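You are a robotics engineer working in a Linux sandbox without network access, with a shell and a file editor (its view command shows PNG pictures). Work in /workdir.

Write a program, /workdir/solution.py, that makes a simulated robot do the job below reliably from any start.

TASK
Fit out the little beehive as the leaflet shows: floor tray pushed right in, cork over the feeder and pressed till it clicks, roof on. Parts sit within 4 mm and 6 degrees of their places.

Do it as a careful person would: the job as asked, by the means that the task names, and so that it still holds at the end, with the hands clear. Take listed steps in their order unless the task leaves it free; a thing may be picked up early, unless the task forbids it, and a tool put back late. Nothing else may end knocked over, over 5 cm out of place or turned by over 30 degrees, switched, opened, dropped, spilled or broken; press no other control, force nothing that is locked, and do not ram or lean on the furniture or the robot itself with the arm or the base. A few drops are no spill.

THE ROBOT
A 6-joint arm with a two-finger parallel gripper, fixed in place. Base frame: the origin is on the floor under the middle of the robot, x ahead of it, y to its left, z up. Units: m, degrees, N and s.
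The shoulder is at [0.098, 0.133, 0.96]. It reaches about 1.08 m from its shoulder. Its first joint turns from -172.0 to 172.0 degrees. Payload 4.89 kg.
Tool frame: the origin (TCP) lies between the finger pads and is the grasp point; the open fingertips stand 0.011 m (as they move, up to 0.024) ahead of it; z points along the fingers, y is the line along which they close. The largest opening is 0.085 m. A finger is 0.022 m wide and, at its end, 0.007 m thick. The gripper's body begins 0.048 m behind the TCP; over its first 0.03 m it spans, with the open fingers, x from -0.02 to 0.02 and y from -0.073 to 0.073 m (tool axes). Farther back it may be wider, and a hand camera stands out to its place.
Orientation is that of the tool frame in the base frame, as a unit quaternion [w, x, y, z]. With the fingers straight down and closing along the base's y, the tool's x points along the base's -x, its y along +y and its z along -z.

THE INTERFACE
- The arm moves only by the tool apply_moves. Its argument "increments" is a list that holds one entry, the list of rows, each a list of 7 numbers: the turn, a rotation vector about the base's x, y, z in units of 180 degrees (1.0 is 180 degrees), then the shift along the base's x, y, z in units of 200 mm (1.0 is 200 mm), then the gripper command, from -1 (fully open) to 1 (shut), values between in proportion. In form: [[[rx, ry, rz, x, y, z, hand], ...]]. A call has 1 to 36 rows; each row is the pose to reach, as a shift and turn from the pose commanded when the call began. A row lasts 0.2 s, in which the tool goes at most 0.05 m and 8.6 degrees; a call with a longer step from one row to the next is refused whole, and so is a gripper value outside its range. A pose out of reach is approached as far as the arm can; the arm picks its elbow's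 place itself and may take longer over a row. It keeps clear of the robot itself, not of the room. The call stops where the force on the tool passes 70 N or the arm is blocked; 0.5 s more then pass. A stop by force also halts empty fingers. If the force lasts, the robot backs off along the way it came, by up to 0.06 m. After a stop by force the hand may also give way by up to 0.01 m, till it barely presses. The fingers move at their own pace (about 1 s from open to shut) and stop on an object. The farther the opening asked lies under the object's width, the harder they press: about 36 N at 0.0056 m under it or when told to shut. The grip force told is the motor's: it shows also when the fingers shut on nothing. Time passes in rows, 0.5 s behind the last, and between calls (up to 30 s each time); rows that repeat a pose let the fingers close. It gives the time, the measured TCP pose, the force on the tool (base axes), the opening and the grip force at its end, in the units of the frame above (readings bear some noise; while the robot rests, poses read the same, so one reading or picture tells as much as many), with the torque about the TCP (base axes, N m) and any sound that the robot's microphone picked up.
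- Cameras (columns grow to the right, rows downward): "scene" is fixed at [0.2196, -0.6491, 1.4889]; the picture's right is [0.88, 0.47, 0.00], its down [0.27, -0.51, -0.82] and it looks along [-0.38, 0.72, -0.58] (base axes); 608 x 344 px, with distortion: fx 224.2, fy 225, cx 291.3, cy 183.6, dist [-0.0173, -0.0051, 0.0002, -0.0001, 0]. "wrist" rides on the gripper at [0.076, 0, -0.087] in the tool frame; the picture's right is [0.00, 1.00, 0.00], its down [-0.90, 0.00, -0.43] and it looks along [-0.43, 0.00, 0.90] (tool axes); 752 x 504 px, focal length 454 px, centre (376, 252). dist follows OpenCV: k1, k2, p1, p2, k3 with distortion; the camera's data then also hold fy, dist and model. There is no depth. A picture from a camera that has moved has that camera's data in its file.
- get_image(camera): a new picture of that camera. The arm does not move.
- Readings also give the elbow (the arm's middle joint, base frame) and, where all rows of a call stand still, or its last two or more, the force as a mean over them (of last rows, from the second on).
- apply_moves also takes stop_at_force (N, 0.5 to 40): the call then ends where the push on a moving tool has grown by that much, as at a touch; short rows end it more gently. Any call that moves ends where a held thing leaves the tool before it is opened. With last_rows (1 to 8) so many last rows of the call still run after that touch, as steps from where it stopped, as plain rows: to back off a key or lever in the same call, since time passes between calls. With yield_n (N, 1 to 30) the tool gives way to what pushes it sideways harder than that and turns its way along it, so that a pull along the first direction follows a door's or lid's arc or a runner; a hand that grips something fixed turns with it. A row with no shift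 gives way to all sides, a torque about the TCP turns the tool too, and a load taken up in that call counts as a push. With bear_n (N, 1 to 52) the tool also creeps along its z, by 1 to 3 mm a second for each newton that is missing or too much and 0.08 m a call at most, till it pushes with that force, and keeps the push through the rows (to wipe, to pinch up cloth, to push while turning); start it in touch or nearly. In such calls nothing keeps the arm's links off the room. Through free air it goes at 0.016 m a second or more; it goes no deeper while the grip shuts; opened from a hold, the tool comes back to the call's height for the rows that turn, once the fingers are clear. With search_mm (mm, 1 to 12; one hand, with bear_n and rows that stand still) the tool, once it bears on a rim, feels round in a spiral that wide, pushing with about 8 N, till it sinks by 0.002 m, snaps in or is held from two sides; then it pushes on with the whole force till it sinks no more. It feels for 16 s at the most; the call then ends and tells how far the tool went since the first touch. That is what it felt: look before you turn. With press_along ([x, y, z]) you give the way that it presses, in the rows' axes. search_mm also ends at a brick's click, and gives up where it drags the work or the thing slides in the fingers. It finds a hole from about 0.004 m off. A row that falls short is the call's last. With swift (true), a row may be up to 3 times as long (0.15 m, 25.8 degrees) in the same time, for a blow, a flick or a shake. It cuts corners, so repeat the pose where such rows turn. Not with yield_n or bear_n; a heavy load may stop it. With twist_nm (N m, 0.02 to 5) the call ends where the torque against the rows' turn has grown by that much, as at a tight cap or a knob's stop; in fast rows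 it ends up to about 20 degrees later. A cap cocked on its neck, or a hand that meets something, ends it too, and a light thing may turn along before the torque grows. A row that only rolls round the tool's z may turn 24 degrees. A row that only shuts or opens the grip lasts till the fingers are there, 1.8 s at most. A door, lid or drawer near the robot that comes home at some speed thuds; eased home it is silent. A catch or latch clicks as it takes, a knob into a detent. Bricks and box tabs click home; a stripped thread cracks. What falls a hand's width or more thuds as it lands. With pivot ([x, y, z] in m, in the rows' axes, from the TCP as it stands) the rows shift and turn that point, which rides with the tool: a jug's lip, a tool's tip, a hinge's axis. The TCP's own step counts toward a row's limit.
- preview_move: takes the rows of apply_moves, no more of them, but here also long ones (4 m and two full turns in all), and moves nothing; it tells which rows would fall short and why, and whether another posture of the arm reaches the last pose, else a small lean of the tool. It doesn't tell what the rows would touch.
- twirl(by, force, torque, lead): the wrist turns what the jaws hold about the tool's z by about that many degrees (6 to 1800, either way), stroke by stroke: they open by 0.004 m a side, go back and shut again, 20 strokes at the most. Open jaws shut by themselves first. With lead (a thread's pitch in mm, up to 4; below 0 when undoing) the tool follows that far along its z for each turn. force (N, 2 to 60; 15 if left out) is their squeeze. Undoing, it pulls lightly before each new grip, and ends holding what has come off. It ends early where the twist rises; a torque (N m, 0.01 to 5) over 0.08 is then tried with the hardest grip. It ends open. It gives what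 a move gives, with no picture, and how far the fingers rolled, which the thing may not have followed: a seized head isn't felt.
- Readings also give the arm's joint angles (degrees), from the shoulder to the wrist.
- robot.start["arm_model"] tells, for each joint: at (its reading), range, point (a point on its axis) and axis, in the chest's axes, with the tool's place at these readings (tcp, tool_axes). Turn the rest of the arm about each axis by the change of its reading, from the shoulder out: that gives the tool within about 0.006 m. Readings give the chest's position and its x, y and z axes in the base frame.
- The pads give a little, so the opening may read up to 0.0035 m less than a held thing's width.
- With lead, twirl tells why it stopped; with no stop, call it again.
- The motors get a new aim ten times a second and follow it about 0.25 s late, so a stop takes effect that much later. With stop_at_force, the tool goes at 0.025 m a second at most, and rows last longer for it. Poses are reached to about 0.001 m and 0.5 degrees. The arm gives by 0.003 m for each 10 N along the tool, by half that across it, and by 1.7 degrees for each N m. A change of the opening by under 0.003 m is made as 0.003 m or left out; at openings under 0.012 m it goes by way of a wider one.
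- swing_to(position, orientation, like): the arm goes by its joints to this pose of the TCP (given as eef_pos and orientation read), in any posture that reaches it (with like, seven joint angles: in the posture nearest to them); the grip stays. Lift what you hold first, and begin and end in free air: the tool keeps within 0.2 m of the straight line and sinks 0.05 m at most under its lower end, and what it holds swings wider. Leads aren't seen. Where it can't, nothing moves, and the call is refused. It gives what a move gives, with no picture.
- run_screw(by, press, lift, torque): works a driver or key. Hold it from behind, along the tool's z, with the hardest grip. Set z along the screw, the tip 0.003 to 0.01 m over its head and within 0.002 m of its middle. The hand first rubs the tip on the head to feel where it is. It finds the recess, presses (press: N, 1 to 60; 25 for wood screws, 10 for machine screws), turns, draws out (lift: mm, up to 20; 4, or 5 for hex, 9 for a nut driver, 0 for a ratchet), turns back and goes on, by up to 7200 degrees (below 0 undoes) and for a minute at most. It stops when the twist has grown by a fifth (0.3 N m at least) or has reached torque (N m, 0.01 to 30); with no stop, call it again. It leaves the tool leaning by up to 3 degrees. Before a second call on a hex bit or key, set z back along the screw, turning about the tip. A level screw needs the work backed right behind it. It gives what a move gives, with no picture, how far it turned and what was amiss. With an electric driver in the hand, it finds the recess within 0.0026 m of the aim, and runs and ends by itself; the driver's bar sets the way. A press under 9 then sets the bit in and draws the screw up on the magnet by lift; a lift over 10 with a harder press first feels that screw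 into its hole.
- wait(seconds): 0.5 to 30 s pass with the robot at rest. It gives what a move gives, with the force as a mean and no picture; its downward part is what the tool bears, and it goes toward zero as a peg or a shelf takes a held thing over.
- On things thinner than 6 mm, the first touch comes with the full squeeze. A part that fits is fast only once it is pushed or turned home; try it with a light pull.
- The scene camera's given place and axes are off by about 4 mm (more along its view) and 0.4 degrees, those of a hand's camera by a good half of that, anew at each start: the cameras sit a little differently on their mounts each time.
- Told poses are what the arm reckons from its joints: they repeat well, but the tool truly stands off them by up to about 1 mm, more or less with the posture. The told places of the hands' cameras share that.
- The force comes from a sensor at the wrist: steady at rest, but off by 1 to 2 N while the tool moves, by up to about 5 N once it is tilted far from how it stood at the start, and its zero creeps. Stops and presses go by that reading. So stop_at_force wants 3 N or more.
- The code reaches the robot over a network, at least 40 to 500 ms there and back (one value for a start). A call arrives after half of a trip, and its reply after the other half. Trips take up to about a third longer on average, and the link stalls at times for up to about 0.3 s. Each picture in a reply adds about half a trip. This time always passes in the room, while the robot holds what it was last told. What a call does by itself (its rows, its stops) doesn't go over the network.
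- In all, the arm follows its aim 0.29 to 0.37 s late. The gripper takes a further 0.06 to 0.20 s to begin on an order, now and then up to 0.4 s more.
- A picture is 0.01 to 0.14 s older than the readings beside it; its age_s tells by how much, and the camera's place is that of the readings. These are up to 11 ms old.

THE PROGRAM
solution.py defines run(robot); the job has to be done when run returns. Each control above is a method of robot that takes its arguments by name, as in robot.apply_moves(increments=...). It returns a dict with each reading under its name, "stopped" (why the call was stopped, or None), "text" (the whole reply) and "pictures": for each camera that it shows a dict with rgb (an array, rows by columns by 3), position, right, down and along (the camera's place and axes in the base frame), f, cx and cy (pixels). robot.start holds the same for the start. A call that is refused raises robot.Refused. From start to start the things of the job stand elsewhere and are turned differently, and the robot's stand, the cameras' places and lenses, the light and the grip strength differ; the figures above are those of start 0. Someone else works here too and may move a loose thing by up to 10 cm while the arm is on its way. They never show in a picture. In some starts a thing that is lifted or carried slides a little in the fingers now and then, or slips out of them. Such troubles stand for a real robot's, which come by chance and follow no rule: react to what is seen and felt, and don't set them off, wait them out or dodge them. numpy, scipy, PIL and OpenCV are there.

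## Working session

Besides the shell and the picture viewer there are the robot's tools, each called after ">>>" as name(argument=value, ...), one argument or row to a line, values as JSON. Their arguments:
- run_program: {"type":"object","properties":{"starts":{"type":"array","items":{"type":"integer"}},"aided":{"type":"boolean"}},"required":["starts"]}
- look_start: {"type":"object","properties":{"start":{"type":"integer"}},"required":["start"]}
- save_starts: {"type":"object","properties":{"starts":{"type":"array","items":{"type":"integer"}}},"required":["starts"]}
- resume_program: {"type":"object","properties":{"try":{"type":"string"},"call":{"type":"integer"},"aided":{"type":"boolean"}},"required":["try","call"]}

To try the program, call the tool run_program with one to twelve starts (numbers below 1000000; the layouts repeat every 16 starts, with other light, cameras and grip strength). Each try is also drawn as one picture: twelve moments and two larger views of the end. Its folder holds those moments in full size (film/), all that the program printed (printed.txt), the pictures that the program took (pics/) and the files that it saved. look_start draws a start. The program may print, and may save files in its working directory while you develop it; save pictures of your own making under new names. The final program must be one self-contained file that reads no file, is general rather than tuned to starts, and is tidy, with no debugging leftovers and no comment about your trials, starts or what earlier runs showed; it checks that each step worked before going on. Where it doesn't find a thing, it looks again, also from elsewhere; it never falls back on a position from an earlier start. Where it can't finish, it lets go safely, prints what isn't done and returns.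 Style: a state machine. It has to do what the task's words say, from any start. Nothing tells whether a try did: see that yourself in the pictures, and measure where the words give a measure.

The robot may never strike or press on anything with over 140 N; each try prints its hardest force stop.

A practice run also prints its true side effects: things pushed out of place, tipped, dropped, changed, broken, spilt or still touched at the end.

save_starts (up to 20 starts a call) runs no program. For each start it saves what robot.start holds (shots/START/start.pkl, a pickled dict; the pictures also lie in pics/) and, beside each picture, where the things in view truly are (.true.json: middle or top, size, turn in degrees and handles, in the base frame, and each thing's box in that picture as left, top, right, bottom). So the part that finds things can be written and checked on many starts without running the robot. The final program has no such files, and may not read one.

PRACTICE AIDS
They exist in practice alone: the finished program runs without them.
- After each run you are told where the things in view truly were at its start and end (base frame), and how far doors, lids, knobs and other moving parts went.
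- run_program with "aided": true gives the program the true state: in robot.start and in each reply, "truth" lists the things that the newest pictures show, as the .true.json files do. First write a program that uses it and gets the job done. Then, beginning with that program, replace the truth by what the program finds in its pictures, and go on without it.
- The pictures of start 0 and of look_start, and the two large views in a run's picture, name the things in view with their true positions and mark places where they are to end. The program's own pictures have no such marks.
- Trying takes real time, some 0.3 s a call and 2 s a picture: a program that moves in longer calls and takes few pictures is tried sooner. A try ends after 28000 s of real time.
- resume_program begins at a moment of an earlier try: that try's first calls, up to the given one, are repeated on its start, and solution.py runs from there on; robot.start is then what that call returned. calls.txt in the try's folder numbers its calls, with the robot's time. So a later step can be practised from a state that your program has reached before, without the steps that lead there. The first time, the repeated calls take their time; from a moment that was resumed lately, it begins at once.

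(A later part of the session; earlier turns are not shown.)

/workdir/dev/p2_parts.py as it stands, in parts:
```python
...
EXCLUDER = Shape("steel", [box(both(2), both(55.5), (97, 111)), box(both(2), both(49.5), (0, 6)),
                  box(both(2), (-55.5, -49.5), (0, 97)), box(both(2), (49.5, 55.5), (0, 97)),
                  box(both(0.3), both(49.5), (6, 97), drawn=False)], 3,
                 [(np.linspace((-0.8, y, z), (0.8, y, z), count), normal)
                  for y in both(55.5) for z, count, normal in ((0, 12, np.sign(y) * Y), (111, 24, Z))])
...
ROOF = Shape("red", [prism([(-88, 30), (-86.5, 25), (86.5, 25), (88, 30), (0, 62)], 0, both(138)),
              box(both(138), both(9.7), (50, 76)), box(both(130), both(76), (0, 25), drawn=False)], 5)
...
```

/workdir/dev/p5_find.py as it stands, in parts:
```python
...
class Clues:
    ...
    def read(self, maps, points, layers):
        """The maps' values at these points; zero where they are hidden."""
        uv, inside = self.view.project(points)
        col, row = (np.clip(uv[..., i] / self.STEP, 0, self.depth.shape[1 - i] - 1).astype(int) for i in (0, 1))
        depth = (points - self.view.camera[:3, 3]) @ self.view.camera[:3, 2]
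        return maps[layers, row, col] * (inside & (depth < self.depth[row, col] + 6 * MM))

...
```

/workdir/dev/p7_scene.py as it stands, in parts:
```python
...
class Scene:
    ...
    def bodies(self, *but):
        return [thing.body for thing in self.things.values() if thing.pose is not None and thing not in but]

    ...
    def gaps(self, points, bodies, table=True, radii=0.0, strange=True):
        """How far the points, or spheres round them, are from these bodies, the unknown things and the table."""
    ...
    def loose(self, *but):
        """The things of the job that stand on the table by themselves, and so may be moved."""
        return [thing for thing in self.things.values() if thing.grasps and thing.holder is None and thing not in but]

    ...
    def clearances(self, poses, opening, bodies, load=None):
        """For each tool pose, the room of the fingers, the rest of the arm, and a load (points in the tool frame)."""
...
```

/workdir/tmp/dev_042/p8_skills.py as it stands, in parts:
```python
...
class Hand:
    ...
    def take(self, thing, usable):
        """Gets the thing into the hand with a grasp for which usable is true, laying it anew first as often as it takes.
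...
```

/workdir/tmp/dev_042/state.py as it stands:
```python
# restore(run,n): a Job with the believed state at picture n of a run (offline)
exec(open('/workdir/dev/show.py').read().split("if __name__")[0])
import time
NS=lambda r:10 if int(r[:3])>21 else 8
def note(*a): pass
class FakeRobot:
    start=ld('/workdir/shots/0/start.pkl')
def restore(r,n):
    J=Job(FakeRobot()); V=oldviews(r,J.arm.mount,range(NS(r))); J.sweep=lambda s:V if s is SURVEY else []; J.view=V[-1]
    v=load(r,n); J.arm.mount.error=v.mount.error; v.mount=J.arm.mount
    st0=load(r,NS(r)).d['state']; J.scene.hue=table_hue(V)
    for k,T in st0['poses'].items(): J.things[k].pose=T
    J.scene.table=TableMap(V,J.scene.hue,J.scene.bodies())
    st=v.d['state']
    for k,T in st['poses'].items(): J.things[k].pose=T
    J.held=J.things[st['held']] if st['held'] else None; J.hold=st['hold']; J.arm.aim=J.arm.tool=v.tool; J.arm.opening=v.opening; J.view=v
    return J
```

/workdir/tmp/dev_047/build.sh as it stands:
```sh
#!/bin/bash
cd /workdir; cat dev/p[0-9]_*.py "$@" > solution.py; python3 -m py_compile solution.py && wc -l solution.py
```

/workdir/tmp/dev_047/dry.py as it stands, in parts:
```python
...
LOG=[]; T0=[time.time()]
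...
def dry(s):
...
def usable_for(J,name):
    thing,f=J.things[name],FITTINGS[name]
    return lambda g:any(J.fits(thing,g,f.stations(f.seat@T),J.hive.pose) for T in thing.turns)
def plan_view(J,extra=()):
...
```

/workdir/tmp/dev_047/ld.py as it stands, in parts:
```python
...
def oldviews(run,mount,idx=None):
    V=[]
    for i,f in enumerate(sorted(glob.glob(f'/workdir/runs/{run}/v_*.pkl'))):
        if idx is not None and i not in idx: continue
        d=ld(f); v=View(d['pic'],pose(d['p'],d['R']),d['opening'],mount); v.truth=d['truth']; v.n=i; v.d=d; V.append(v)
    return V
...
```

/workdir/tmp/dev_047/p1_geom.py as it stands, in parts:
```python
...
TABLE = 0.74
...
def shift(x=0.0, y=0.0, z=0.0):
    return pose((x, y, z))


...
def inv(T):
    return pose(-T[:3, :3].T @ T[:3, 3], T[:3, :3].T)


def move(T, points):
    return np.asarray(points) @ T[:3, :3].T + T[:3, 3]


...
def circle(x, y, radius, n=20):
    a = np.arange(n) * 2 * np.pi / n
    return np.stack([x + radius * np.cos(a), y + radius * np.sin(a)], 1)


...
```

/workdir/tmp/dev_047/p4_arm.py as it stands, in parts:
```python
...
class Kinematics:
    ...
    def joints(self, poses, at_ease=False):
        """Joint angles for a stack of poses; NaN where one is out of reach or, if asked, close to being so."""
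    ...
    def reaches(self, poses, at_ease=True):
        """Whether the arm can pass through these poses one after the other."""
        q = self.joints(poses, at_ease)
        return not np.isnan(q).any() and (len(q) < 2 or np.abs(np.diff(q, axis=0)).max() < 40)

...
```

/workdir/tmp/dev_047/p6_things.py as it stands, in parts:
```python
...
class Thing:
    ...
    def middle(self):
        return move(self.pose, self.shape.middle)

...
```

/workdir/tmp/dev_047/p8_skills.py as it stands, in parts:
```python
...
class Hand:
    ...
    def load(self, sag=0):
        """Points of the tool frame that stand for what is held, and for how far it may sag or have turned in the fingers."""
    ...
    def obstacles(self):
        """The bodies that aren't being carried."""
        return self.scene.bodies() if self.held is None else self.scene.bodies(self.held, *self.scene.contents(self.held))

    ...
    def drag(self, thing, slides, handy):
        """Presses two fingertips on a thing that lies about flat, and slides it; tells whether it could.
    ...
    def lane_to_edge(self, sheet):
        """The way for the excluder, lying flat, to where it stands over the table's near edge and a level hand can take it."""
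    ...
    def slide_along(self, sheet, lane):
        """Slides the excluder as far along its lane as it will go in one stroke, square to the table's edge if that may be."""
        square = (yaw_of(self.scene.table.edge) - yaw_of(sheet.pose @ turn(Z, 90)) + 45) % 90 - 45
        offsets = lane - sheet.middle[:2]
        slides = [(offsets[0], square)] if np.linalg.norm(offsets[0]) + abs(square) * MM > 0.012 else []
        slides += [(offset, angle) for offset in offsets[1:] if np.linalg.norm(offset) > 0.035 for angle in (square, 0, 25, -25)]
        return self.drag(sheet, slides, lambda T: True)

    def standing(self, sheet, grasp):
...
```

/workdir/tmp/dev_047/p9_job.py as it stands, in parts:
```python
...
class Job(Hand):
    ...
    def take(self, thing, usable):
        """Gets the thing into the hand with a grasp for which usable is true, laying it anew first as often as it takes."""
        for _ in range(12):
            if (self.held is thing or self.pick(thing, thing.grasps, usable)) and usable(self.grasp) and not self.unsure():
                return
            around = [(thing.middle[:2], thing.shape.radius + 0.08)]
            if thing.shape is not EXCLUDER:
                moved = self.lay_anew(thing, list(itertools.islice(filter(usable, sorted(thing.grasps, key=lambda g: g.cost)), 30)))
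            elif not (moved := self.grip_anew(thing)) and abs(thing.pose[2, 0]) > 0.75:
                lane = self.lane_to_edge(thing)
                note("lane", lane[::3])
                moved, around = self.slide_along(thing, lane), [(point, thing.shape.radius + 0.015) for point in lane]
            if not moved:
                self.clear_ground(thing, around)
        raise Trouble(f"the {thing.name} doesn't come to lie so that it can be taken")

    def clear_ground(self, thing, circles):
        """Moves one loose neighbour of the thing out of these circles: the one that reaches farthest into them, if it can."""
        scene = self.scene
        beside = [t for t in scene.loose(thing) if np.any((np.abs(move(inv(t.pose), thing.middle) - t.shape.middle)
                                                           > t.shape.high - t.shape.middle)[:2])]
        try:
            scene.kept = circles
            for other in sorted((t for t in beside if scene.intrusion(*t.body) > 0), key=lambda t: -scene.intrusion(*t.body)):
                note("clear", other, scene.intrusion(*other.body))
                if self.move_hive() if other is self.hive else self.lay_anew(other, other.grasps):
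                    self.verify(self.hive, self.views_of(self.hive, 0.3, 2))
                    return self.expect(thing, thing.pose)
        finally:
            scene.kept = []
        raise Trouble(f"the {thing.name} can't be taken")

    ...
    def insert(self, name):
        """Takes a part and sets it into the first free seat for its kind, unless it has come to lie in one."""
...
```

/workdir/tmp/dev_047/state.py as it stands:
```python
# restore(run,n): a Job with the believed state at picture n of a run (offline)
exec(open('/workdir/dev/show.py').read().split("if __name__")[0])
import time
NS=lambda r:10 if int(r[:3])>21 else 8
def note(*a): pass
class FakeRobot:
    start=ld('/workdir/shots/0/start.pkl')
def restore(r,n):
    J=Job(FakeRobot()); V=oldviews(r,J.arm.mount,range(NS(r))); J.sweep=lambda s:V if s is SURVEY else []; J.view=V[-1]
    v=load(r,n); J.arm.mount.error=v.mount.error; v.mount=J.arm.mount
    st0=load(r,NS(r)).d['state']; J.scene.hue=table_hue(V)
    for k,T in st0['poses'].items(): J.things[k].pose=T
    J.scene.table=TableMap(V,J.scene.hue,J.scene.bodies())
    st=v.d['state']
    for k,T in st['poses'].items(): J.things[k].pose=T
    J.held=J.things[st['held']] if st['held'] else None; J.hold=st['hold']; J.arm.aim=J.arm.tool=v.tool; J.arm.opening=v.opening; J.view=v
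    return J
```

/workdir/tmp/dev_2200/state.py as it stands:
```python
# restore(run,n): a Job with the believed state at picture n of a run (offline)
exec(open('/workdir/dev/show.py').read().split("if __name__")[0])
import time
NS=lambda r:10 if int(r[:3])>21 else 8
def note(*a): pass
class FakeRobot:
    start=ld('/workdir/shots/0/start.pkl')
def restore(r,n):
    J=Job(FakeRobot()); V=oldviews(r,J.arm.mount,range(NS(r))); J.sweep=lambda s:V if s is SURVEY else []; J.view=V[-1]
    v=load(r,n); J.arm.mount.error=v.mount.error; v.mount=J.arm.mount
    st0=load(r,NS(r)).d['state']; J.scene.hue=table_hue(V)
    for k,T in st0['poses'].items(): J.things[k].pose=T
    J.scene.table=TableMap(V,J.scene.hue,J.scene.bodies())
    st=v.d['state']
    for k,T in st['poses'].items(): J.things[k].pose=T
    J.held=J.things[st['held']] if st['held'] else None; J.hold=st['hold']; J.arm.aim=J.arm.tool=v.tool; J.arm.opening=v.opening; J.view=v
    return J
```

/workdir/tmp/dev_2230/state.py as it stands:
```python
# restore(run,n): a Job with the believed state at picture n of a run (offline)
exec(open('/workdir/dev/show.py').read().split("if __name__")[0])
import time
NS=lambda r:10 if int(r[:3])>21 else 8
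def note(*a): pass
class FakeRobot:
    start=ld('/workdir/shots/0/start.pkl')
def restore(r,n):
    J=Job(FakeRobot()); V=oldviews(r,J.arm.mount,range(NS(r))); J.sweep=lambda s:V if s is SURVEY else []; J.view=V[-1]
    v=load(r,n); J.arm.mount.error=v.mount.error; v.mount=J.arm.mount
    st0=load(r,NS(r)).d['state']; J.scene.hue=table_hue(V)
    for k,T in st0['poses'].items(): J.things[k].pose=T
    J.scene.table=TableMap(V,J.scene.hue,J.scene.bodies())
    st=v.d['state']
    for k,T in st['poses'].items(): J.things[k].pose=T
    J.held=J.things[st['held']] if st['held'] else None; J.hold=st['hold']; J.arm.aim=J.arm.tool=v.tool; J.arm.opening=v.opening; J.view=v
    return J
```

View /workdir/tmp/o.png

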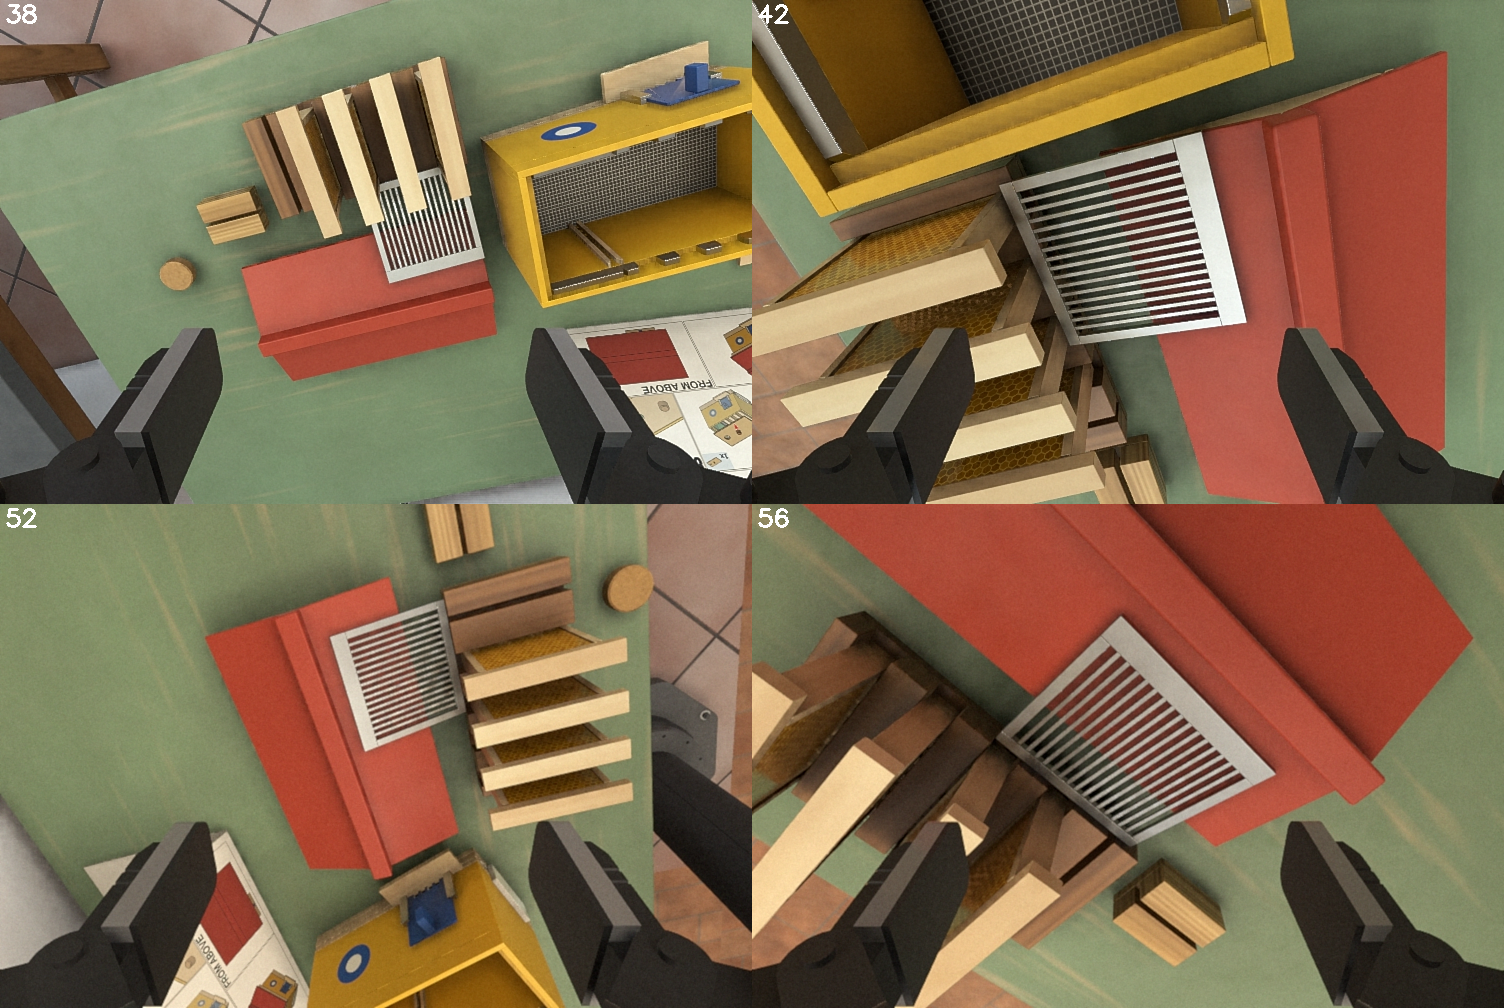

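```bash
cd /workdir && cat > tmp/e.py <<'E'
import sys; sys.path.insert(0,'dev'); from ed import *
sub('p9_job.py','''                moved, around = self.slide_along(thing, lane), [(point, thing.shape.radius + 0.015) for point in lane]
''','''                moved = self.slide_along(thing, lane)
                if thing.middle[2] < TABLE + 0.012:
                    around = [(point, thing.shape.radius + 0.015) for point in lane]
''')
sub('p9_job.py','''        beside = [t for t in scene.loose(thing) if np.any((np.abs(move(inv(t.pose), thing.middle) - t.shape.middle)
                                                           > t.shape.high - t.shape.middle)[:2])]
''','''        beside = [t for t in scene.loose(thing) if t.shape is ROOF
                  or np.any((np.abs(move(inv(t.pose), thing.middle) - t.shape.middle) > t.shape.high - t.shape.middle)[:2])]
''')
E
python3 tmp/e.py; cat tmp/opt.py; dev/build.sh dev/dbg.py dev/drop2.py tmp/opt.py
```

```text
SEED=11
SKIP=('feeder','frame','crown','cork','roof','check'); DROPS={'excluder'}
2646 solution.py
```

>>> run_program(
  starts=[1,3,11,12,15,5,6,8,14],
  aided=true,
)

```text
start 1: the program ran to its end; ended at 654 s after 210 calls; force stops 0; side effects: none; picture: runs/048_start1/film.png
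truly, at the start (base frame, m): hive body middle [0.69, 0.246, 0.813], turned -42.0 degrees; floor tray middle [0.418, 0.422, 0.754], turned -82.0 degrees; entrance gate middle [0.957, -0.17, 0.745], turned 42.0 degrees; queen excluder middle [0.874, -0.048, 0.803], turned -43.0 degrees; feeder middle [0.292, 0.615, 0.792], turned 101.0 degrees; comb frame middle [0.75, 0.067, 0.798], turned -43.0 degrees; comb frame middle [0.78, 0.039, 0.798], turned -43.0 degrees; comb frame middle [0.811, 0.01, 0.798], turned -43.0 degrees; comb frame middle [0.842, -0.018, 0.798], turned -43.0 degrees; crown board middle [0.587, 0.533, 0.751], turned -45.0 degrees; hive roof middle [0.972, 0.12, 0.778], turned -44.0 degrees; cork middle [1.065, -0.104, 0.75], turned 36.0 degrees
truly, at the end (base frame, m): hive body middle [0.69, 0.245, 0.813], turned -42.0 degrees; entrance gate middle [0.605, 0.231, 0.802], turned -42.0 degrees; queen excluder middle [0.733, 0.226, 0.821], turned -43.0 degrees; feeder middle [0.292, 0.615, 0.792], turned 101.0 degrees; comb frame middle [0.75, 0.067, 0.798], turned -43.0 degrees; comb frame middle [0.779, 0.04, 0.798], turned -43.0 degrees; comb frame middle [0.804, 0.002, 0.798], turned -43.0 degrees; comb frame middle [0.843, -0.019, 0.798], turned -43.0 degrees; crown board middle [0.587, 0.533, 0.751], turned -45.0 degrees; hive roof middle [0.972, 0.12, 0.778], turned -44.0 degrees; cork middle [1.065, -0.104, 0.75], turned 36.0 degrees; frame holder middle [0.813, 0.009, 0.754], turned -43.0 degrees
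excluder:1

start 3: the program ran to its end; ended at 426 s after 152 calls; force stops 0; side effects: none; picture: runs/048_start3/film.png
truly, at the start (base frame, m): hive body middle [0.673, 0.097, 0.813], turned -48.0 degrees; floor tray middle [0.445, 0.264, 0.754], turned 74.0 degrees; entrance gate middle [0.984, -0.328, 0.745], turned -30.0 degrees; queen excluder middle [0.865, -0.196, 0.803], turned -47.0 degrees; feeder middle [0.429, 0.542, 0.792], turned -99.0 degrees; comb frame middle [0.749, -0.071, 0.798], turned -47.0 degrees; comb frame middle [0.778, -0.102, 0.798], turned -47.0 degrees; comb frame middle [0.806, -0.133, 0.798], turned -47.0 degrees; comb frame middle [0.835, -0.164, 0.798], turned -47.0 degrees; crown board middle [0.588, 0.409, 0.751], turned -49.0 degrees; hive roof middle [1.046, -0.008, 0.778], turned 45.0 degrees; cork middle [0.871, -0.299, 0.75], turned 108.0 degrees; frame holder middle [0.807, -0.133, 0.754], turned -47.0 degrees
truly, at the end (base frame, m): hive body middle [0.674, 0.097, 0.813], turned -48.0 degrees; entrance gate middle [0.589, 0.091, 0.802], turned -47.0 degrees; queen excluder middle [0.716, 0.074, 0.821], turned -47.0 degrees; feeder middle [0.429, 0.542, 0.792], turned -99.0 degrees; comb frame middle [0.75, -0.072, 0.798], turned -47.0 degrees; comb frame middle [0.779, -0.103, 0.798], turned -47.0 degrees; comb frame middle [0.807, -0.134, 0.798], turned -47.0 degrees; comb frame middle [0.836, -0.165, 0.798], turned -47.0 degrees; crown board middle [0.588, 0.409, 0.751], turned -49.0 degrees; hive roof middle [1.046, -0.008, 0.778], turned 45.0 degrees; cork middle [0.871, -0.299, 0.75], turned 108.0 degrees; frame holder middle [0.808, -0.135, 0.754], turned -47.0 degrees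; leaflet middle [0.949, 0.364, 0.873], turned -56.0 degrees
excluder:1

start 11: the program ran to its end; ended at 600 s after 207 calls; force stops 0; side effects: none; picture: runs/048_start11/film.png
truly, at the start (base frame, m): hive body middle [0.59, 0.199, 0.813], turned 54.0 degrees; floor tray middle [0.309, 0.296, 0.754], turned -41.0 degrees; entrance gate middle [0.885, -0.299, 0.745], turned -120.0 degrees; queen excluder middle [0.774, -0.145, 0.803], turned -45.0 degrees; feeder middle [0.225, 0.548, 0.792], turned -46.0 degrees; comb frame middle [0.654, -0.025, 0.798], turned -45.0 degrees; comb frame middle [0.684, -0.054, 0.798], turned -45.0 degrees; comb frame middle [0.713, -0.084, 0.798], turned -45.0 degrees; comb frame middle [0.743, -0.114, 0.798], turned -45.0 degrees; crown board middle [0.437, 0.557, 0.751], turned 130.0 degrees; hive roof middle [0.837, 0.048, 0.778], turned -43.0 degrees; cork middle [0.684, -0.209, 0.75], turned 163.0 degrees
truly, at the end (base frame, m): hive body middle [0.596, 0.216, 0.813], turned 69.0 degrees; floor tray middle [0.573, 0.198, 0.762], turned 69.0 degrees; entrance gate middle [0.639, 0.142, 0.802], turned 70.0 degrees; queen excluder middle [0.598, 0.263, 0.821], turned -111.0 degrees; feeder middle [0.225, 0.548, 0.792], turned -46.0 degrees; comb frame middle [0.655, -0.026, 0.798], turned -45.0 degrees; comb frame middle [0.685, -0.055, 0.798], turned -45.0 degrees; comb frame middle [0.714, -0.085, 0.798], turned -45.0 degrees; comb frame middle [0.744, -0.115, 0.798], turned -45.0 degrees; crown board middle [0.437, 0.557, 0.751], turned 130.0 degrees; hive roof middle [0.848, 0.058, 0.778], turned -45.0 degrees; cork middle [0.684, -0.209, 0.75], turned 163.0 degrees; leaflet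 middle [0.814, 0.439, 0.873], turned -43.0 degrees
excluder:1

start 12: the program ran to its end; ended at 574 s after 206 calls; force stops 0; side effects: none; picture: runs/048_start12/film.png
truly, at the start (base frame, m): hive body middle [0.58, 0.307, 0.813], turned -43.0 degrees; floor tray middle [0.393, 0.511, 0.754], turned -36.0 degrees; entrance gate middle [0.674, 0.025, 0.745], turned -62.0 degrees; queen excluder middle [0.81, 0.032, 0.803], turned -45.0 degrees; feeder middle [0.314, 0.706, 0.792], turned -21.0 degrees; comb frame middle [0.689, 0.152, 0.798], turned -45.0 degrees; comb frame middle [0.719, 0.122, 0.798], turned -45.0 degrees; comb frame middle [0.749, 0.093, 0.798], turned -45.0 degrees; comb frame middle [0.779, 0.063, 0.798], turned -45.0 degrees; crown board middle [0.51, 0.617, 0.751], turned -40.0 degrees; hive roof middle [0.919, 0.209, 0.778], turned -49.0 degrees; cork middle [0.928, -0.121, 0.75], turned -112.0 degrees
truly, at the end (base frame, m): hive body middle [0.589, 0.309, 0.813], turned -43.0 degrees; entrance gate middle [0.505, 0.296, 0.802], turned -43.0 degrees; queen excluder middle [0.633, 0.29, 0.821], turned -43.0 degrees; feeder middle [0.314, 0.706, 0.792], turned -21.0 degrees; comb frame middle [0.689, 0.153, 0.798], turned -45.0 degrees; comb frame middle [0.719, 0.122, 0.798], turned -45.0 degrees; comb frame middle [0.749, 0.093, 0.798], turned -45.0 degrees; comb frame middle [0.779, 0.063, 0.798], turned -45.0 degrees; crown board middle [0.51, 0.617, 0.751], turned -40.0 degrees; hive roof middle [0.919, 0.209, 0.778], turned -49.0 degrees; cork middle [0.928, -0.121, 0.75], turned -112.0 degrees; frame holder middle [0.75, 0.092, 0.754], turned -45.0 degrees
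excluder:1

start 15: the program ran to its end; ended at 699 s after 225 calls; force stops 0; side effects: none; picture: runs/048_start15/film.png
truly, at the start (base frame, m): hive body middle [0.678, 0.178, 0.813], turned 130.0 degrees; floor tray middle [0.47, 0.33, 0.754], turned -105.0 degrees; entrance gate middle [1.032, -0.19, 0.745], turned 63.0 degrees; queen excluder middle [0.877, -0.116, 0.803], turned -42.0 degrees; feeder middle [0.316, 0.456, 0.792], turned -31.0 degrees; comb frame middle [0.751, -0.001, 0.798], turned -42.0 degrees; comb frame middle [0.782, -0.029, 0.798], turned -42.0 degrees; comb frame middle [0.813, -0.058, 0.798], turned -42.0 degrees; comb frame middle [0.844, -0.086, 0.798], turned -42.0 degrees; crown board middle [0.591, 0.493, 0.751], turned -48.0 degrees; hive roof middle [1.103, 0.058, 0.778], turned -137.0 degrees; cork middle [0.953, -0.279, 0.75], turned -34.0 degrees
truly, at the end (base frame, m): hive body middle [0.693, 0.196, 0.813], turned 70.0 degrees; queen excluder middle [0.921, -0.015, 0.758], turned -132.0 degrees; feeder middle [0.316, 0.456, 0.792], turned -31.0 degrees; comb frame middle [0.752, -0.002, 0.798], turned -42.0 degrees; comb frame middle [0.783, -0.03, 0.798], turned -42.0 degrees; comb frame middle [0.814, -0.059, 0.798], turned -42.0 degrees; comb frame middle [0.836, -0.096, 0.798], turned -42.0 degrees; crown board middle [0.591, 0.493, 0.751], turned -48.0 degrees; hive roof middle [1.107, 0.06, 0.778], turned -137.0 degrees
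excluder:FAIL the excluder can't be taken

start 5: the program ran to its end; ended at 505 s after 198 calls; force stops 0; side effects: none; picture: runs/048_start5/film.png
truly, at the start (base frame, m): hive body middle [0.692, 0.183, 0.813], turned -49.0 degrees; floor tray middle [0.448, 0.37, 0.754], turned 130.0 degrees; entrance gate middle [0.965, -0.221, 0.753], turned 35.0 degrees; queen excluder middle [0.888, -0.111, 0.803], turned -44.0 degrees; feeder middle [0.399, 0.608, 0.792], turned 107.0 degrees; comb frame middle [0.766, 0.008, 0.798], turned -44.0 degrees; comb frame middle [0.796, -0.021, 0.798], turned -44.0 degrees; comb frame middle [0.826, -0.051, 0.798], turned -44.0 degrees; comb frame middle [0.856, -0.08, 0.798], turned -44.0 degrees; crown board middle [0.589, 0.491, 0.751], turned -37.0 degrees; hive roof middle [0.979, 0.041, 0.778], turned -45.0 degrees; cork middle [0.858, -0.229, 0.75], turned 95.0 degrees
truly, at the end (base frame, m): hive body middle [0.622, 0.265, 0.813], turned 11.0 degrees; floor tray middle [0.596, 0.274, 0.762], turned 11.0 degrees; entrance gate middle [0.583, 0.189, 0.802], turned 11.0 degrees; queen excluder middle [0.664, 0.287, 0.821], turned -169.0 degrees; feeder middle [0.399, 0.608, 0.792], turned 107.0 degrees; comb frame middle [0.788, -0.008, 0.798], turned -43.0 degrees; comb frame middle [0.819, -0.036, 0.798], turned -43.0 degrees; comb frame middle [0.85, -0.064, 0.798], turned -43.0 degrees; comb frame middle [0.88, -0.093, 0.798], turned -43.0 degrees; crown board middle [0.589, 0.491, 0.751], turned -37.0 degrees; hive roof middle [0.979, 0.041, 0.778], turned -45.0 degrees; cork middle [0.858, -0.229, 0.75], turned 95.0 degrees; leaflet middle [0.916, 0.464, 0.873], turned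 -43.0 degrees
excluder:1

start 6: the program ran to its end; ended at 567 s after 216 calls; force stops 0; side effects: none; picture: runs/048_start6/film.png
truly, at the start (base frame, m): hive body middle [0.607, 0.196, 0.813], turned -127.0 degrees; floor tray middle [0.399, 0.319, 0.754], turned 129.0 degrees; entrance gate middle [0.928, -0.134, 0.751], turned 30.0 degrees; queen excluder middle [0.778, -0.098, 0.803], turned -37.0 degrees; feeder middle [0.311, 0.517, 0.792], turned 20.0 degrees; comb frame middle [0.643, 0.005, 0.798], turned -37.0 degrees; comb frame middle [0.676, -0.021, 0.798], turned -37.0 degrees; comb frame middle [0.71, -0.046, 0.798], turned -37.0 degrees; comb frame middle [0.743, -0.071, 0.798], turned -37.0 degrees; crown board middle [0.476, 0.577, 0.751], turned -35.0 degrees; hive roof middle [0.987, -0.011, 0.778], turned 138.0 degrees; cork middle [0.864, -0.277, 0.75], turned 71.0 degrees; frame holder middle [0.711, -0.047, 0.754], turned -37.0 degrees
truly, at the end (base frame, m): hive body middle [0.652, 0.168, 0.813], turned -37.0 degrees; entrance gate middle [0.569, 0.147, 0.802], turned -37.0 degrees; queen excluder middle [0.697, 0.153, 0.821], turned -37.0 degrees; feeder middle [0.311, 0.517, 0.792], turned 20.0 degrees; comb frame middle [0.643, 0.005, 0.798], turned -37.0 degrees; comb frame middle [0.676, -0.021, 0.798], turned -37.0 degrees; comb frame middle [0.71, -0.046, 0.798], turned -38.0 degrees; comb frame middle [0.743, -0.071, 0.798], turned -37.0 degrees; crown board middle [0.476, 0.577, 0.751], turned -35.0 degrees; hive roof middle [0.987, -0.011, 0.778], turned 138.0 degrees; cork middle [0.864, -0.277, 0.75], turned 71.0 degrees; frame holder middle [0.711, -0.047, 0.754], turned -37.0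 degrees; leaflet middle [0.86, 0.452, 0.873], turned -39.0 degrees
excluder:2

start 8: the program ran to its end; ended at 597 s after 211 calls; force stops 0; side effects: none; picture: runs/048_start8/film.png
truly, at the start (base frame, m): hive body middle [0.512, 0.167, 0.813], turned -130.0 degrees; floor tray middle [0.335, 0.322, 0.754], turned 163.0 degrees; entrance gate middle [0.821, -0.231, 0.751], turned -64.0 degrees; queen excluder middle [0.702, -0.132, 0.803], turned -54.0 degrees; feeder middle [0.214, 0.47, 0.792], turned -51.0 degrees; comb frame middle [0.602, 0.006, 0.798], turned -54.0 degrees; comb frame middle [0.627, -0.028, 0.798], turned -54.0 degrees; comb frame middle [0.651, -0.062, 0.798], turned -54.0 degrees; comb frame middle [0.676, -0.096, 0.798], turned -54.0 degrees; crown board middle [0.481, 0.465, 0.751], turned -40.0 degrees; hive roof middle [0.839, 0.063, 0.778], turned -43.0 degrees; cork middle [0.723, -0.222, 0.75], turned 133.0 degrees
truly, at the end (base frame, m): hive body middle [0.572, 0.195, 0.813], turned 65.0 degrees; floor tray middle [0.548, 0.179, 0.762], turned 65.0 degrees; entrance gate middle [0.611, 0.119, 0.802], turned 65.0 degrees; queen excluder middle [0.578, 0.242, 0.821], turned -115.0 degrees; feeder middle [0.214, 0.47, 0.792], turned -51.0 degrees; comb frame middle [0.588, -0.003, 0.798], turned -54.0 degrees; comb frame middle [0.613, -0.038, 0.798], turned -53.0 degrees; comb frame middle [0.643, -0.069, 0.798], turned -54.0 degrees; comb frame middle [0.676, -0.096, 0.798], turned -54.0 degrees; crown board middle [0.481, 0.465, 0.751], turned -40.0 degrees; hive roof middle [0.839, 0.064, 0.778], turned -43.0 degrees; cork middle [0.723, -0.222, 0.75], turned 133.0 degrees; leaflet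 middle [0.793, 0.449, 0.873], turned -44.0 degrees
excluder:1

start 14: the program ran to its end; ended at 773 s after 271 calls; force stops 0; side effects: none; picture: runs/048_start14/film.png
truly, at the start (base frame, m): hive body middle [0.64, 0.191, 0.813], turned 52.0 degrees; floor tray middle [0.413, 0.349, 0.754], turned -42.0 degrees; entrance gate middle [0.651, -0.091, 0.745], turned -76.0 degrees; queen excluder middle [0.795, -0.095, 0.803], turned -52.0 degrees; feeder middle [0.35, 0.581, 0.792], turned 48.0 degrees; comb frame middle [0.69, 0.039, 0.798], turned -52.0 degrees; comb frame middle [0.716, 0.006, 0.798], turned -52.0 degrees; comb frame middle [0.742, -0.027, 0.798], turned -52.0 degrees; comb frame middle [0.768, -0.06, 0.798], turned -52.0 degrees; crown board middle [0.509, 0.465, 0.751], turned -43.0 degrees; hive roof middle [0.966, 0.019, 0.778], turned -45.0 degrees; cork middle [0.878, -0.274, 0.75], turned 133.0 degrees
truly, at the end (base frame, m): hive body middle [0.635, 0.213, 0.813], turned 67.0 degrees; floor tray middle [0.611, 0.197, 0.762], turned 67.0 degrees; entrance gate middle [0.676, 0.138, 0.802], turned 67.0 degrees; queen excluder middle [0.998, -0.13, 0.742], turned 44.0 degrees; feeder middle [0.35, 0.581, 0.792], turned 48.0 degrees; comb frame middle [0.691, 0.039, 0.798], turned -52.0 degrees; comb frame middle [0.717, 0.006, 0.798], turned -52.0 degrees; comb frame middle [0.743, -0.028, 0.798], turned -52.0 degrees; comb frame middle [0.768, -0.061, 0.798], turned -52.0 degrees; crown board middle [0.509, 0.465, 0.751], turned -43.0 degrees; hive roof middle [0.22, 0.5, 0.778], turned 120.0 degrees; cork middle [0.79, 0.11, 0.75], turned -29.0 degrees; leaflet middle [0.811, 0.421, 0.873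], turned -45.0 degrees; frame holder middle [0.743, -0.028, 0.754], turned -52.0 degrees
excluder:FAIL the excluder can't be taken
```

```bash
cd /workdir; for s in 15 14; do echo "=== $s"; sed -n '/DROP/,$p' runs/048_start$s/log.txt | cut -c1-170 | grep -v "refit\|anyhow\|proof\|settle\|near\|^ \[\|hold\|slid \|draw out" | head -40; done; cat > tmp/x6.py <<'E'
exec(open('/workdir/dev/dry.py').read()); exec(open('/workdir/dev/state.py').read())
ims=[]
for r in sys.argv[1:]:
    n=len(glob.glob(f'/workdir/runs/{r}/v_*.pkl'))-1
    ims.append(plan_view(restore(r,n)))
sv(np.hstack(ims))
E
python3 tmp/x6.py 048_start15 048_start14
```

```text
=== 15
#132 v40 t317 DROP excluder 41 45 [910.7 -67.5 797.1|-0.2 -0.1 -31.6]
#132 v40 t317 TROUBLE the excluder slipped out of the fingers
#133 v40 t321 STATE put the excluder in
#149 v47 t381 found excluder [888.5 -84.5 770.8|-5.9 77.6 11.1]
#165 v55 t439 lane [[0.447 0.175]
#165 v55 t439 drag excluder [-0.077  0.394] 33.59 [941.3 -74.4 807.3|-31.3 177.3 0.0]
#176 v55 t510 dragged [ 1.1 -2.7  5.1] [864.5 319.2 763.0|-80.8 160.7 -0.4]
#214 v73 t633 found excluder [875.3 -43.7 771.1|-32.5 98.9 20.2]
#214 v73 t633 lane [[0.447 0.175]
#214 v73 t633 clear roof 0.1094
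#214 v73 t633 TROUBLE the excluder can't be taken
#215 v73 t664 STATE put the excluder in
#219 v75 t671 lane [[0.447 0.175]
#219 v75 t671 clear roof 0.1094
#219 v75 t671 TROUBLE the excluder can't be taken
#220 v75 t680 STATE put the excluder in
#224 v77 t688 lane [[0.447 0.175]
#224 v77 t688 clear roof 0.1094
#224 v77 t688 TROUBLE the excluder can't be taken
#225 v77 t697 RESULT put the excluder in False 3
=== 14
#151 v47 t396 DROP excluder 48 52 [746.1 102.0 868.6|-0.2 0.4 -12.4]
#151 v47 t396 TROUBLE the excluder slipped out of the fingers
#152 v47 t400 STATE put the excluder in
#167 v54 t460 found excluder [740.8 111.0 743.2|-38.2 85.0 37.7]
#183 v62 t518 lane [[ 0.872 -0.317]
#183 v62 t518 drag excluder [ 0.027 -0.028] -3.217 [777.6 152.6 766.9|-155.9 90.0 0.0]
#188 v62 t538 dragged [-1.3  1.   3.8] [805.5 125.2 767.0|-153.2 94.0 -0.2]
#194 v64 t552 lane [[ 0.872 -0.317]
#194 v64 t552 clear roof 0.08982
#194 v64 t552 grasp roof [0.0 0.0 85.3|180.0 0.0 0.0] 0 [-0.01 -0.    0.07]
#201 v66 t569 grip roof 0.02 26.5 [ 0.02 -0.35  0.05]
#203 v67 t572 lay roof [220.0 500.0 740.0|0.0 0.0 120.0] [220.0 500.0 740.0|0.0 0.0 120.0]
#221 v73 t622 lane [[ 0.872 -0.317]
#221 v73 t622 drag excluder [ 0.194 -0.255] -0.6343 [802.8 130.3 768.4|83.3 144.3 -11.0]
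#228 v73 t656 dragged [-1.7  1.8  6.2] [996.6 -124.2 769.5|84.6 143.9 -10.8]
#234 v75 t666 lane [[ 0.872 -0.317]
#234 v75 t666 clear cork 0.08615
#234 v75 t666 grasp cork [0.0 0.0 25.6|166.3 68.9 -0.0] 0 [ 0.   -0.    0.09]
#241 v77 t682 grip cork 0.0396 26.5 [ 0.2  -0.54 -0.49]
#243 v78 t684 lay cork [790.0 110.0 740.0|0.0 0.0 0.0] [790.0 110.0 740.0|0.0 0.0 0.0]
#260 v84 t730 lane [[ 0.783 -0.229]
#260 v84 t730 TROUBLE the excluder can't be taken
#261 v84 t740 STATE put the excluder in
#265 v86 t748 lane [[ 0.783 -0.229]
#265 v86 t748 TROUBLE the excluder can't be taken
#266 v86 t757 STATE put the excluder in
#270 v88 t763 lane [[ 0.783 -0.229]
#270 v88 t763 TROUBLE the excluder can't be taken
#271 v88 t772 RESULT put the excluder in False 3
```

View /workdir/tmp/o.png

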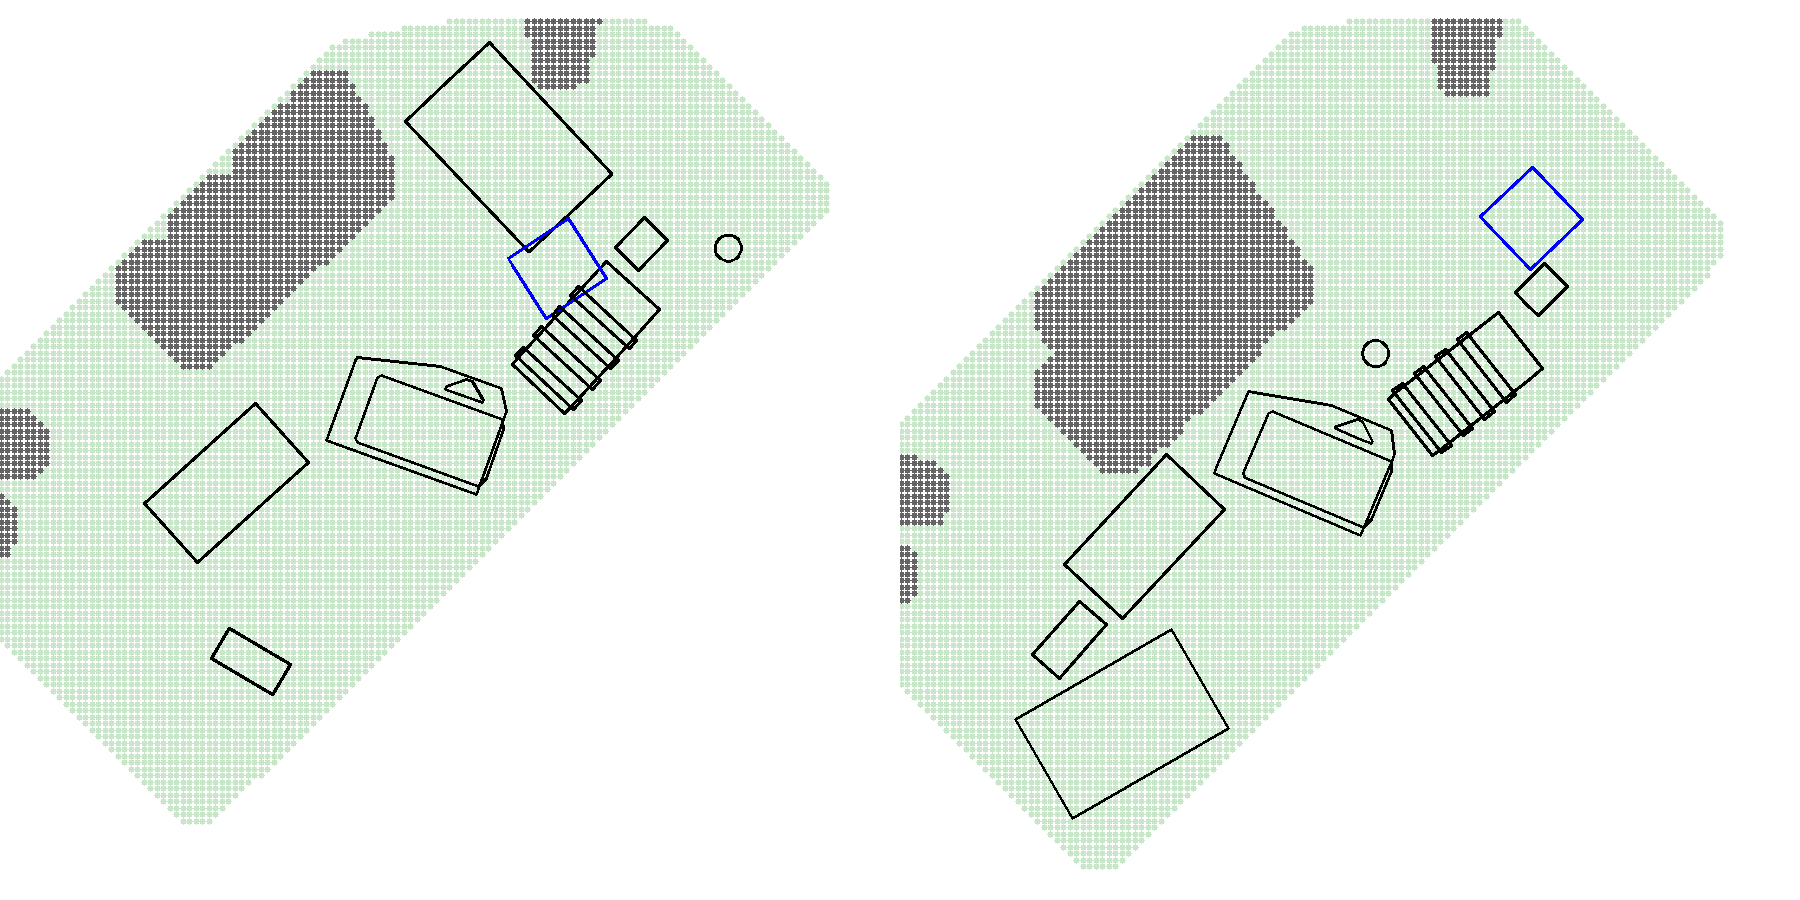

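```bash
cd /workdir && cat > tmp/x7.py <<'E'
exec(open('/workdir/dev/dry.py').read()); exec(open('/workdir/dev/state.py').read())
def rest(r,n,edge=None):
    J=restore(r,n); V=oldviews(r,J.arm.mount,range(10)); J.sweep=lambda s:V[4:]
    for k in ('floor tray','gate'): J.things[k].holder=J.hive; J.things[k].seat=inv(J.hive.pose)@J.things[k].pose
    J.things['excluder'].holder=None
    return J
J=rest('048_start14',88); E=J.things['excluder']; lane=J.lane_to_edge(E); print(np.round(lane,3),E.middle)
B=J.scene.bodies(E); print(J.scene.gaps(move(E.pose,EXCLUDER.cage),B,table=False).min())
for p in lane:
    off=p-E.middle[:2]
    g=[J.scene.gaps(move(shift(*(t*off))@E.pose,EXCLUDER.cage),B,table=False).min() for t in np.linspace(0,1,20)]
    print(np.round(off,3),round(min(g),4),np.linalg.norm(p-J.arm.kinematics.shoulder[:2]))
sv(plan_view(J,lane))
E
python3 tmp/x7.py
```

```text
[[ 0.782 -0.232]
 [ 0.805 -0.235]
 [ 0.835 -0.25 ]
 [ 0.85  -0.265]
 [ 0.88  -0.28 ]
 [ 0.91  -0.28 ]
 [ 0.925 -0.265]
 [ 0.94  -0.25 ]
 [ 0.955 -0.235]
 [ 0.97  -0.205]
 [ 0.985 -0.19 ]
 [ 1.    -0.16 ]] [ 0.9984 -0.1291  0.7427]
0.008997744566678033
[-0.216 -0.103] -0.007 0.758740568310409
[-0.193 -0.106] -0.007 0.7811549206143432
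[-0.163 -0.121] -0.007 0.8142941790286858
[-0.148 -0.136] -0.007 0.8332298662434041
[-0.118 -0.151] -0.007 0.8664548516801099
[-0.088 -0.151] -0.007 0.8948988825560135
[-0.073 -0.136] -0.007 0.9046529776660226
[-0.058 -0.121] -0.007 0.9147950644816584
[-0.043 -0.106] -0.007 0.9253123850894907
[-0.028 -0.076] -0.007 0.9327829383088017
[-0.013 -0.061] -0.007 0.9442918034167201
[ 0.002 -0.031] -0.0047 0.9535030204461871
```

```bash
cd /workdir && cat > tmp/e.py <<'E'
import sys; sys.path.insert(0,'dev'); from ed import *
sub('p8_skills.py','''        return self.drag(sheet, slides, lambda T: True)
''','''        slides += [(offset + aside, angle) for offset in offsets[2:] if np.linalg.norm(offset) > 0.07
                   for aside in circle(0, 0, 0.04, 8) for angle in (0, 40, -40)]
        return self.drag(sheet, slides, lambda T: True)
''')
E
python3 tmp/e.py; cat > tmp/x7.py <<'E'
exec(open('/workdir/dev/dry.py').read()); _n=note; exec(open('/workdir/dev/state.py').read()); note=_n
def drest(r,n,inhive=('floor tray','gate')):
    global quick
    def quick(s):
        J=restore(r,n); J.V=oldviews(r,J.arm.mount,range(10))
        for k in inhive: J.things[k].holder=J.hive; J.things[k].seat=inv(J.hive.pose)@J.things[k].pose
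        return J
    return dry(0)
if __name__=='__main__':
  search=lambda v,s,T,*a,**k:(T,1,100)
  for r in sys.argv[1:]:
    J=drest(r,len(glob.glob(f'/workdir/runs/{r}/v_*.pkl'))-1); E=J.things['excluder']; E.holder=None; LOG.clear(); t=time.time()
    try: J.take(E,usable_for(J,'excluder')); res='OK'
    except Trouble as e: res='FAIL '+str(e)
    print(r,res,' '.join(LOG),'%.0fs'%(time.time()-t),flush=True)
E
python3 tmp/x7.py 048_start14 048_start15 047_start1 047_start11
```

```text
048_start14 OK drag:excl(77,0) drag:excl(171,-25) grasp:excl(2.2) lay:excl lay:excl lay:excl 20s
048_start15 FAIL there is no free way drag:excl(158,-40) drag:excl(208,0) clear:crow grasp:crow(0.0) lay:crow clear:hive grasp:hive(0.0) drag:excl(300,25) 27s
047_start1 FAIL there is no free way clear:roof grasp:roof(0.3) lay:roof drag:excl(150,-2) drag:excl(75,-0) drag:excl(64,-0) drag:excl(127,0) 33s
047_start11 OK drag:excl(85,0) clear:roof grasp:roof(0.0) lay:roof drag:excl(113,0) drag:excl(62,0) drag:excl(154,-25) grasp:excl(3.4) lay:excl lay:excl lay:excl 30s
```

```bash
cd /workdir && cat > tmp/x8.py <<'E'
exec(open('/workdir/tmp/x7.py').read().split("if __name__")[0])
import traceback
search=lambda v,s,T,*a,**k:(T,1,100)
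for r in sys.argv[1:]:
    J=drest(r,len(glob.glob(f'/workdir/runs/{r}/v_*.pkl'))-1); E=J.things['excluder']; E.holder=None; LOG.clear()
    tv=J.travel
    def travel(T):
        try: tv(T)
        except Trouble:
            K=J.arm.kinematics
            print('from',np.round(J.arm.aim[:3,3],3),np.round(K.joints([J.arm.aim,T])),'to',np.round(T[:3,3],3),J.scene.clearances(np.array([J.arm.aim,T]),J.arm.opening,J.obstacles(),J.load()),J.arm.opening, K.reaches([T]),K.reaches([T],at_ease=False)); sv(plan_view(J,[T[:2,3]])); raise
    J.travel=travel
    try: J.take(E,usable_for(J,'excluder')); res='OK'
    except Trouble as e: print([f.name for f in traceback.extract_tb(e.__traceback__)])
E
python3 tmp/x8.py 047_start1 048_start15
```

```text
from [ 0.58  -0.054  1.122] [[-20.   8.  83.  81.  92. -13.]
 [ 15.  56.  54. 110.  90.  35.]] to [0.82  0.335 0.827] [[ 0.3701  0.4052  1.    ]
 [ 0.0101 -0.0027  1.    ]] 0.085 True True
['<module>', 'take', 'slide_along', 'drag', 'travel', 'travel']
from [ 0.58  -0.055  1.123] [[-20.   8.  83.  81.  92. -14.]
 [ 18.  57.  55. 120. 103.  57.]] to [0.846 0.339 0.829] [[ 0.3701  0.4051  1.    ]
 [ 0.0095 -0.004   1.    ]] 0.085 True True
['<module>', 'take', 'slide_along', 'drag', 'travel', 'travel']
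```

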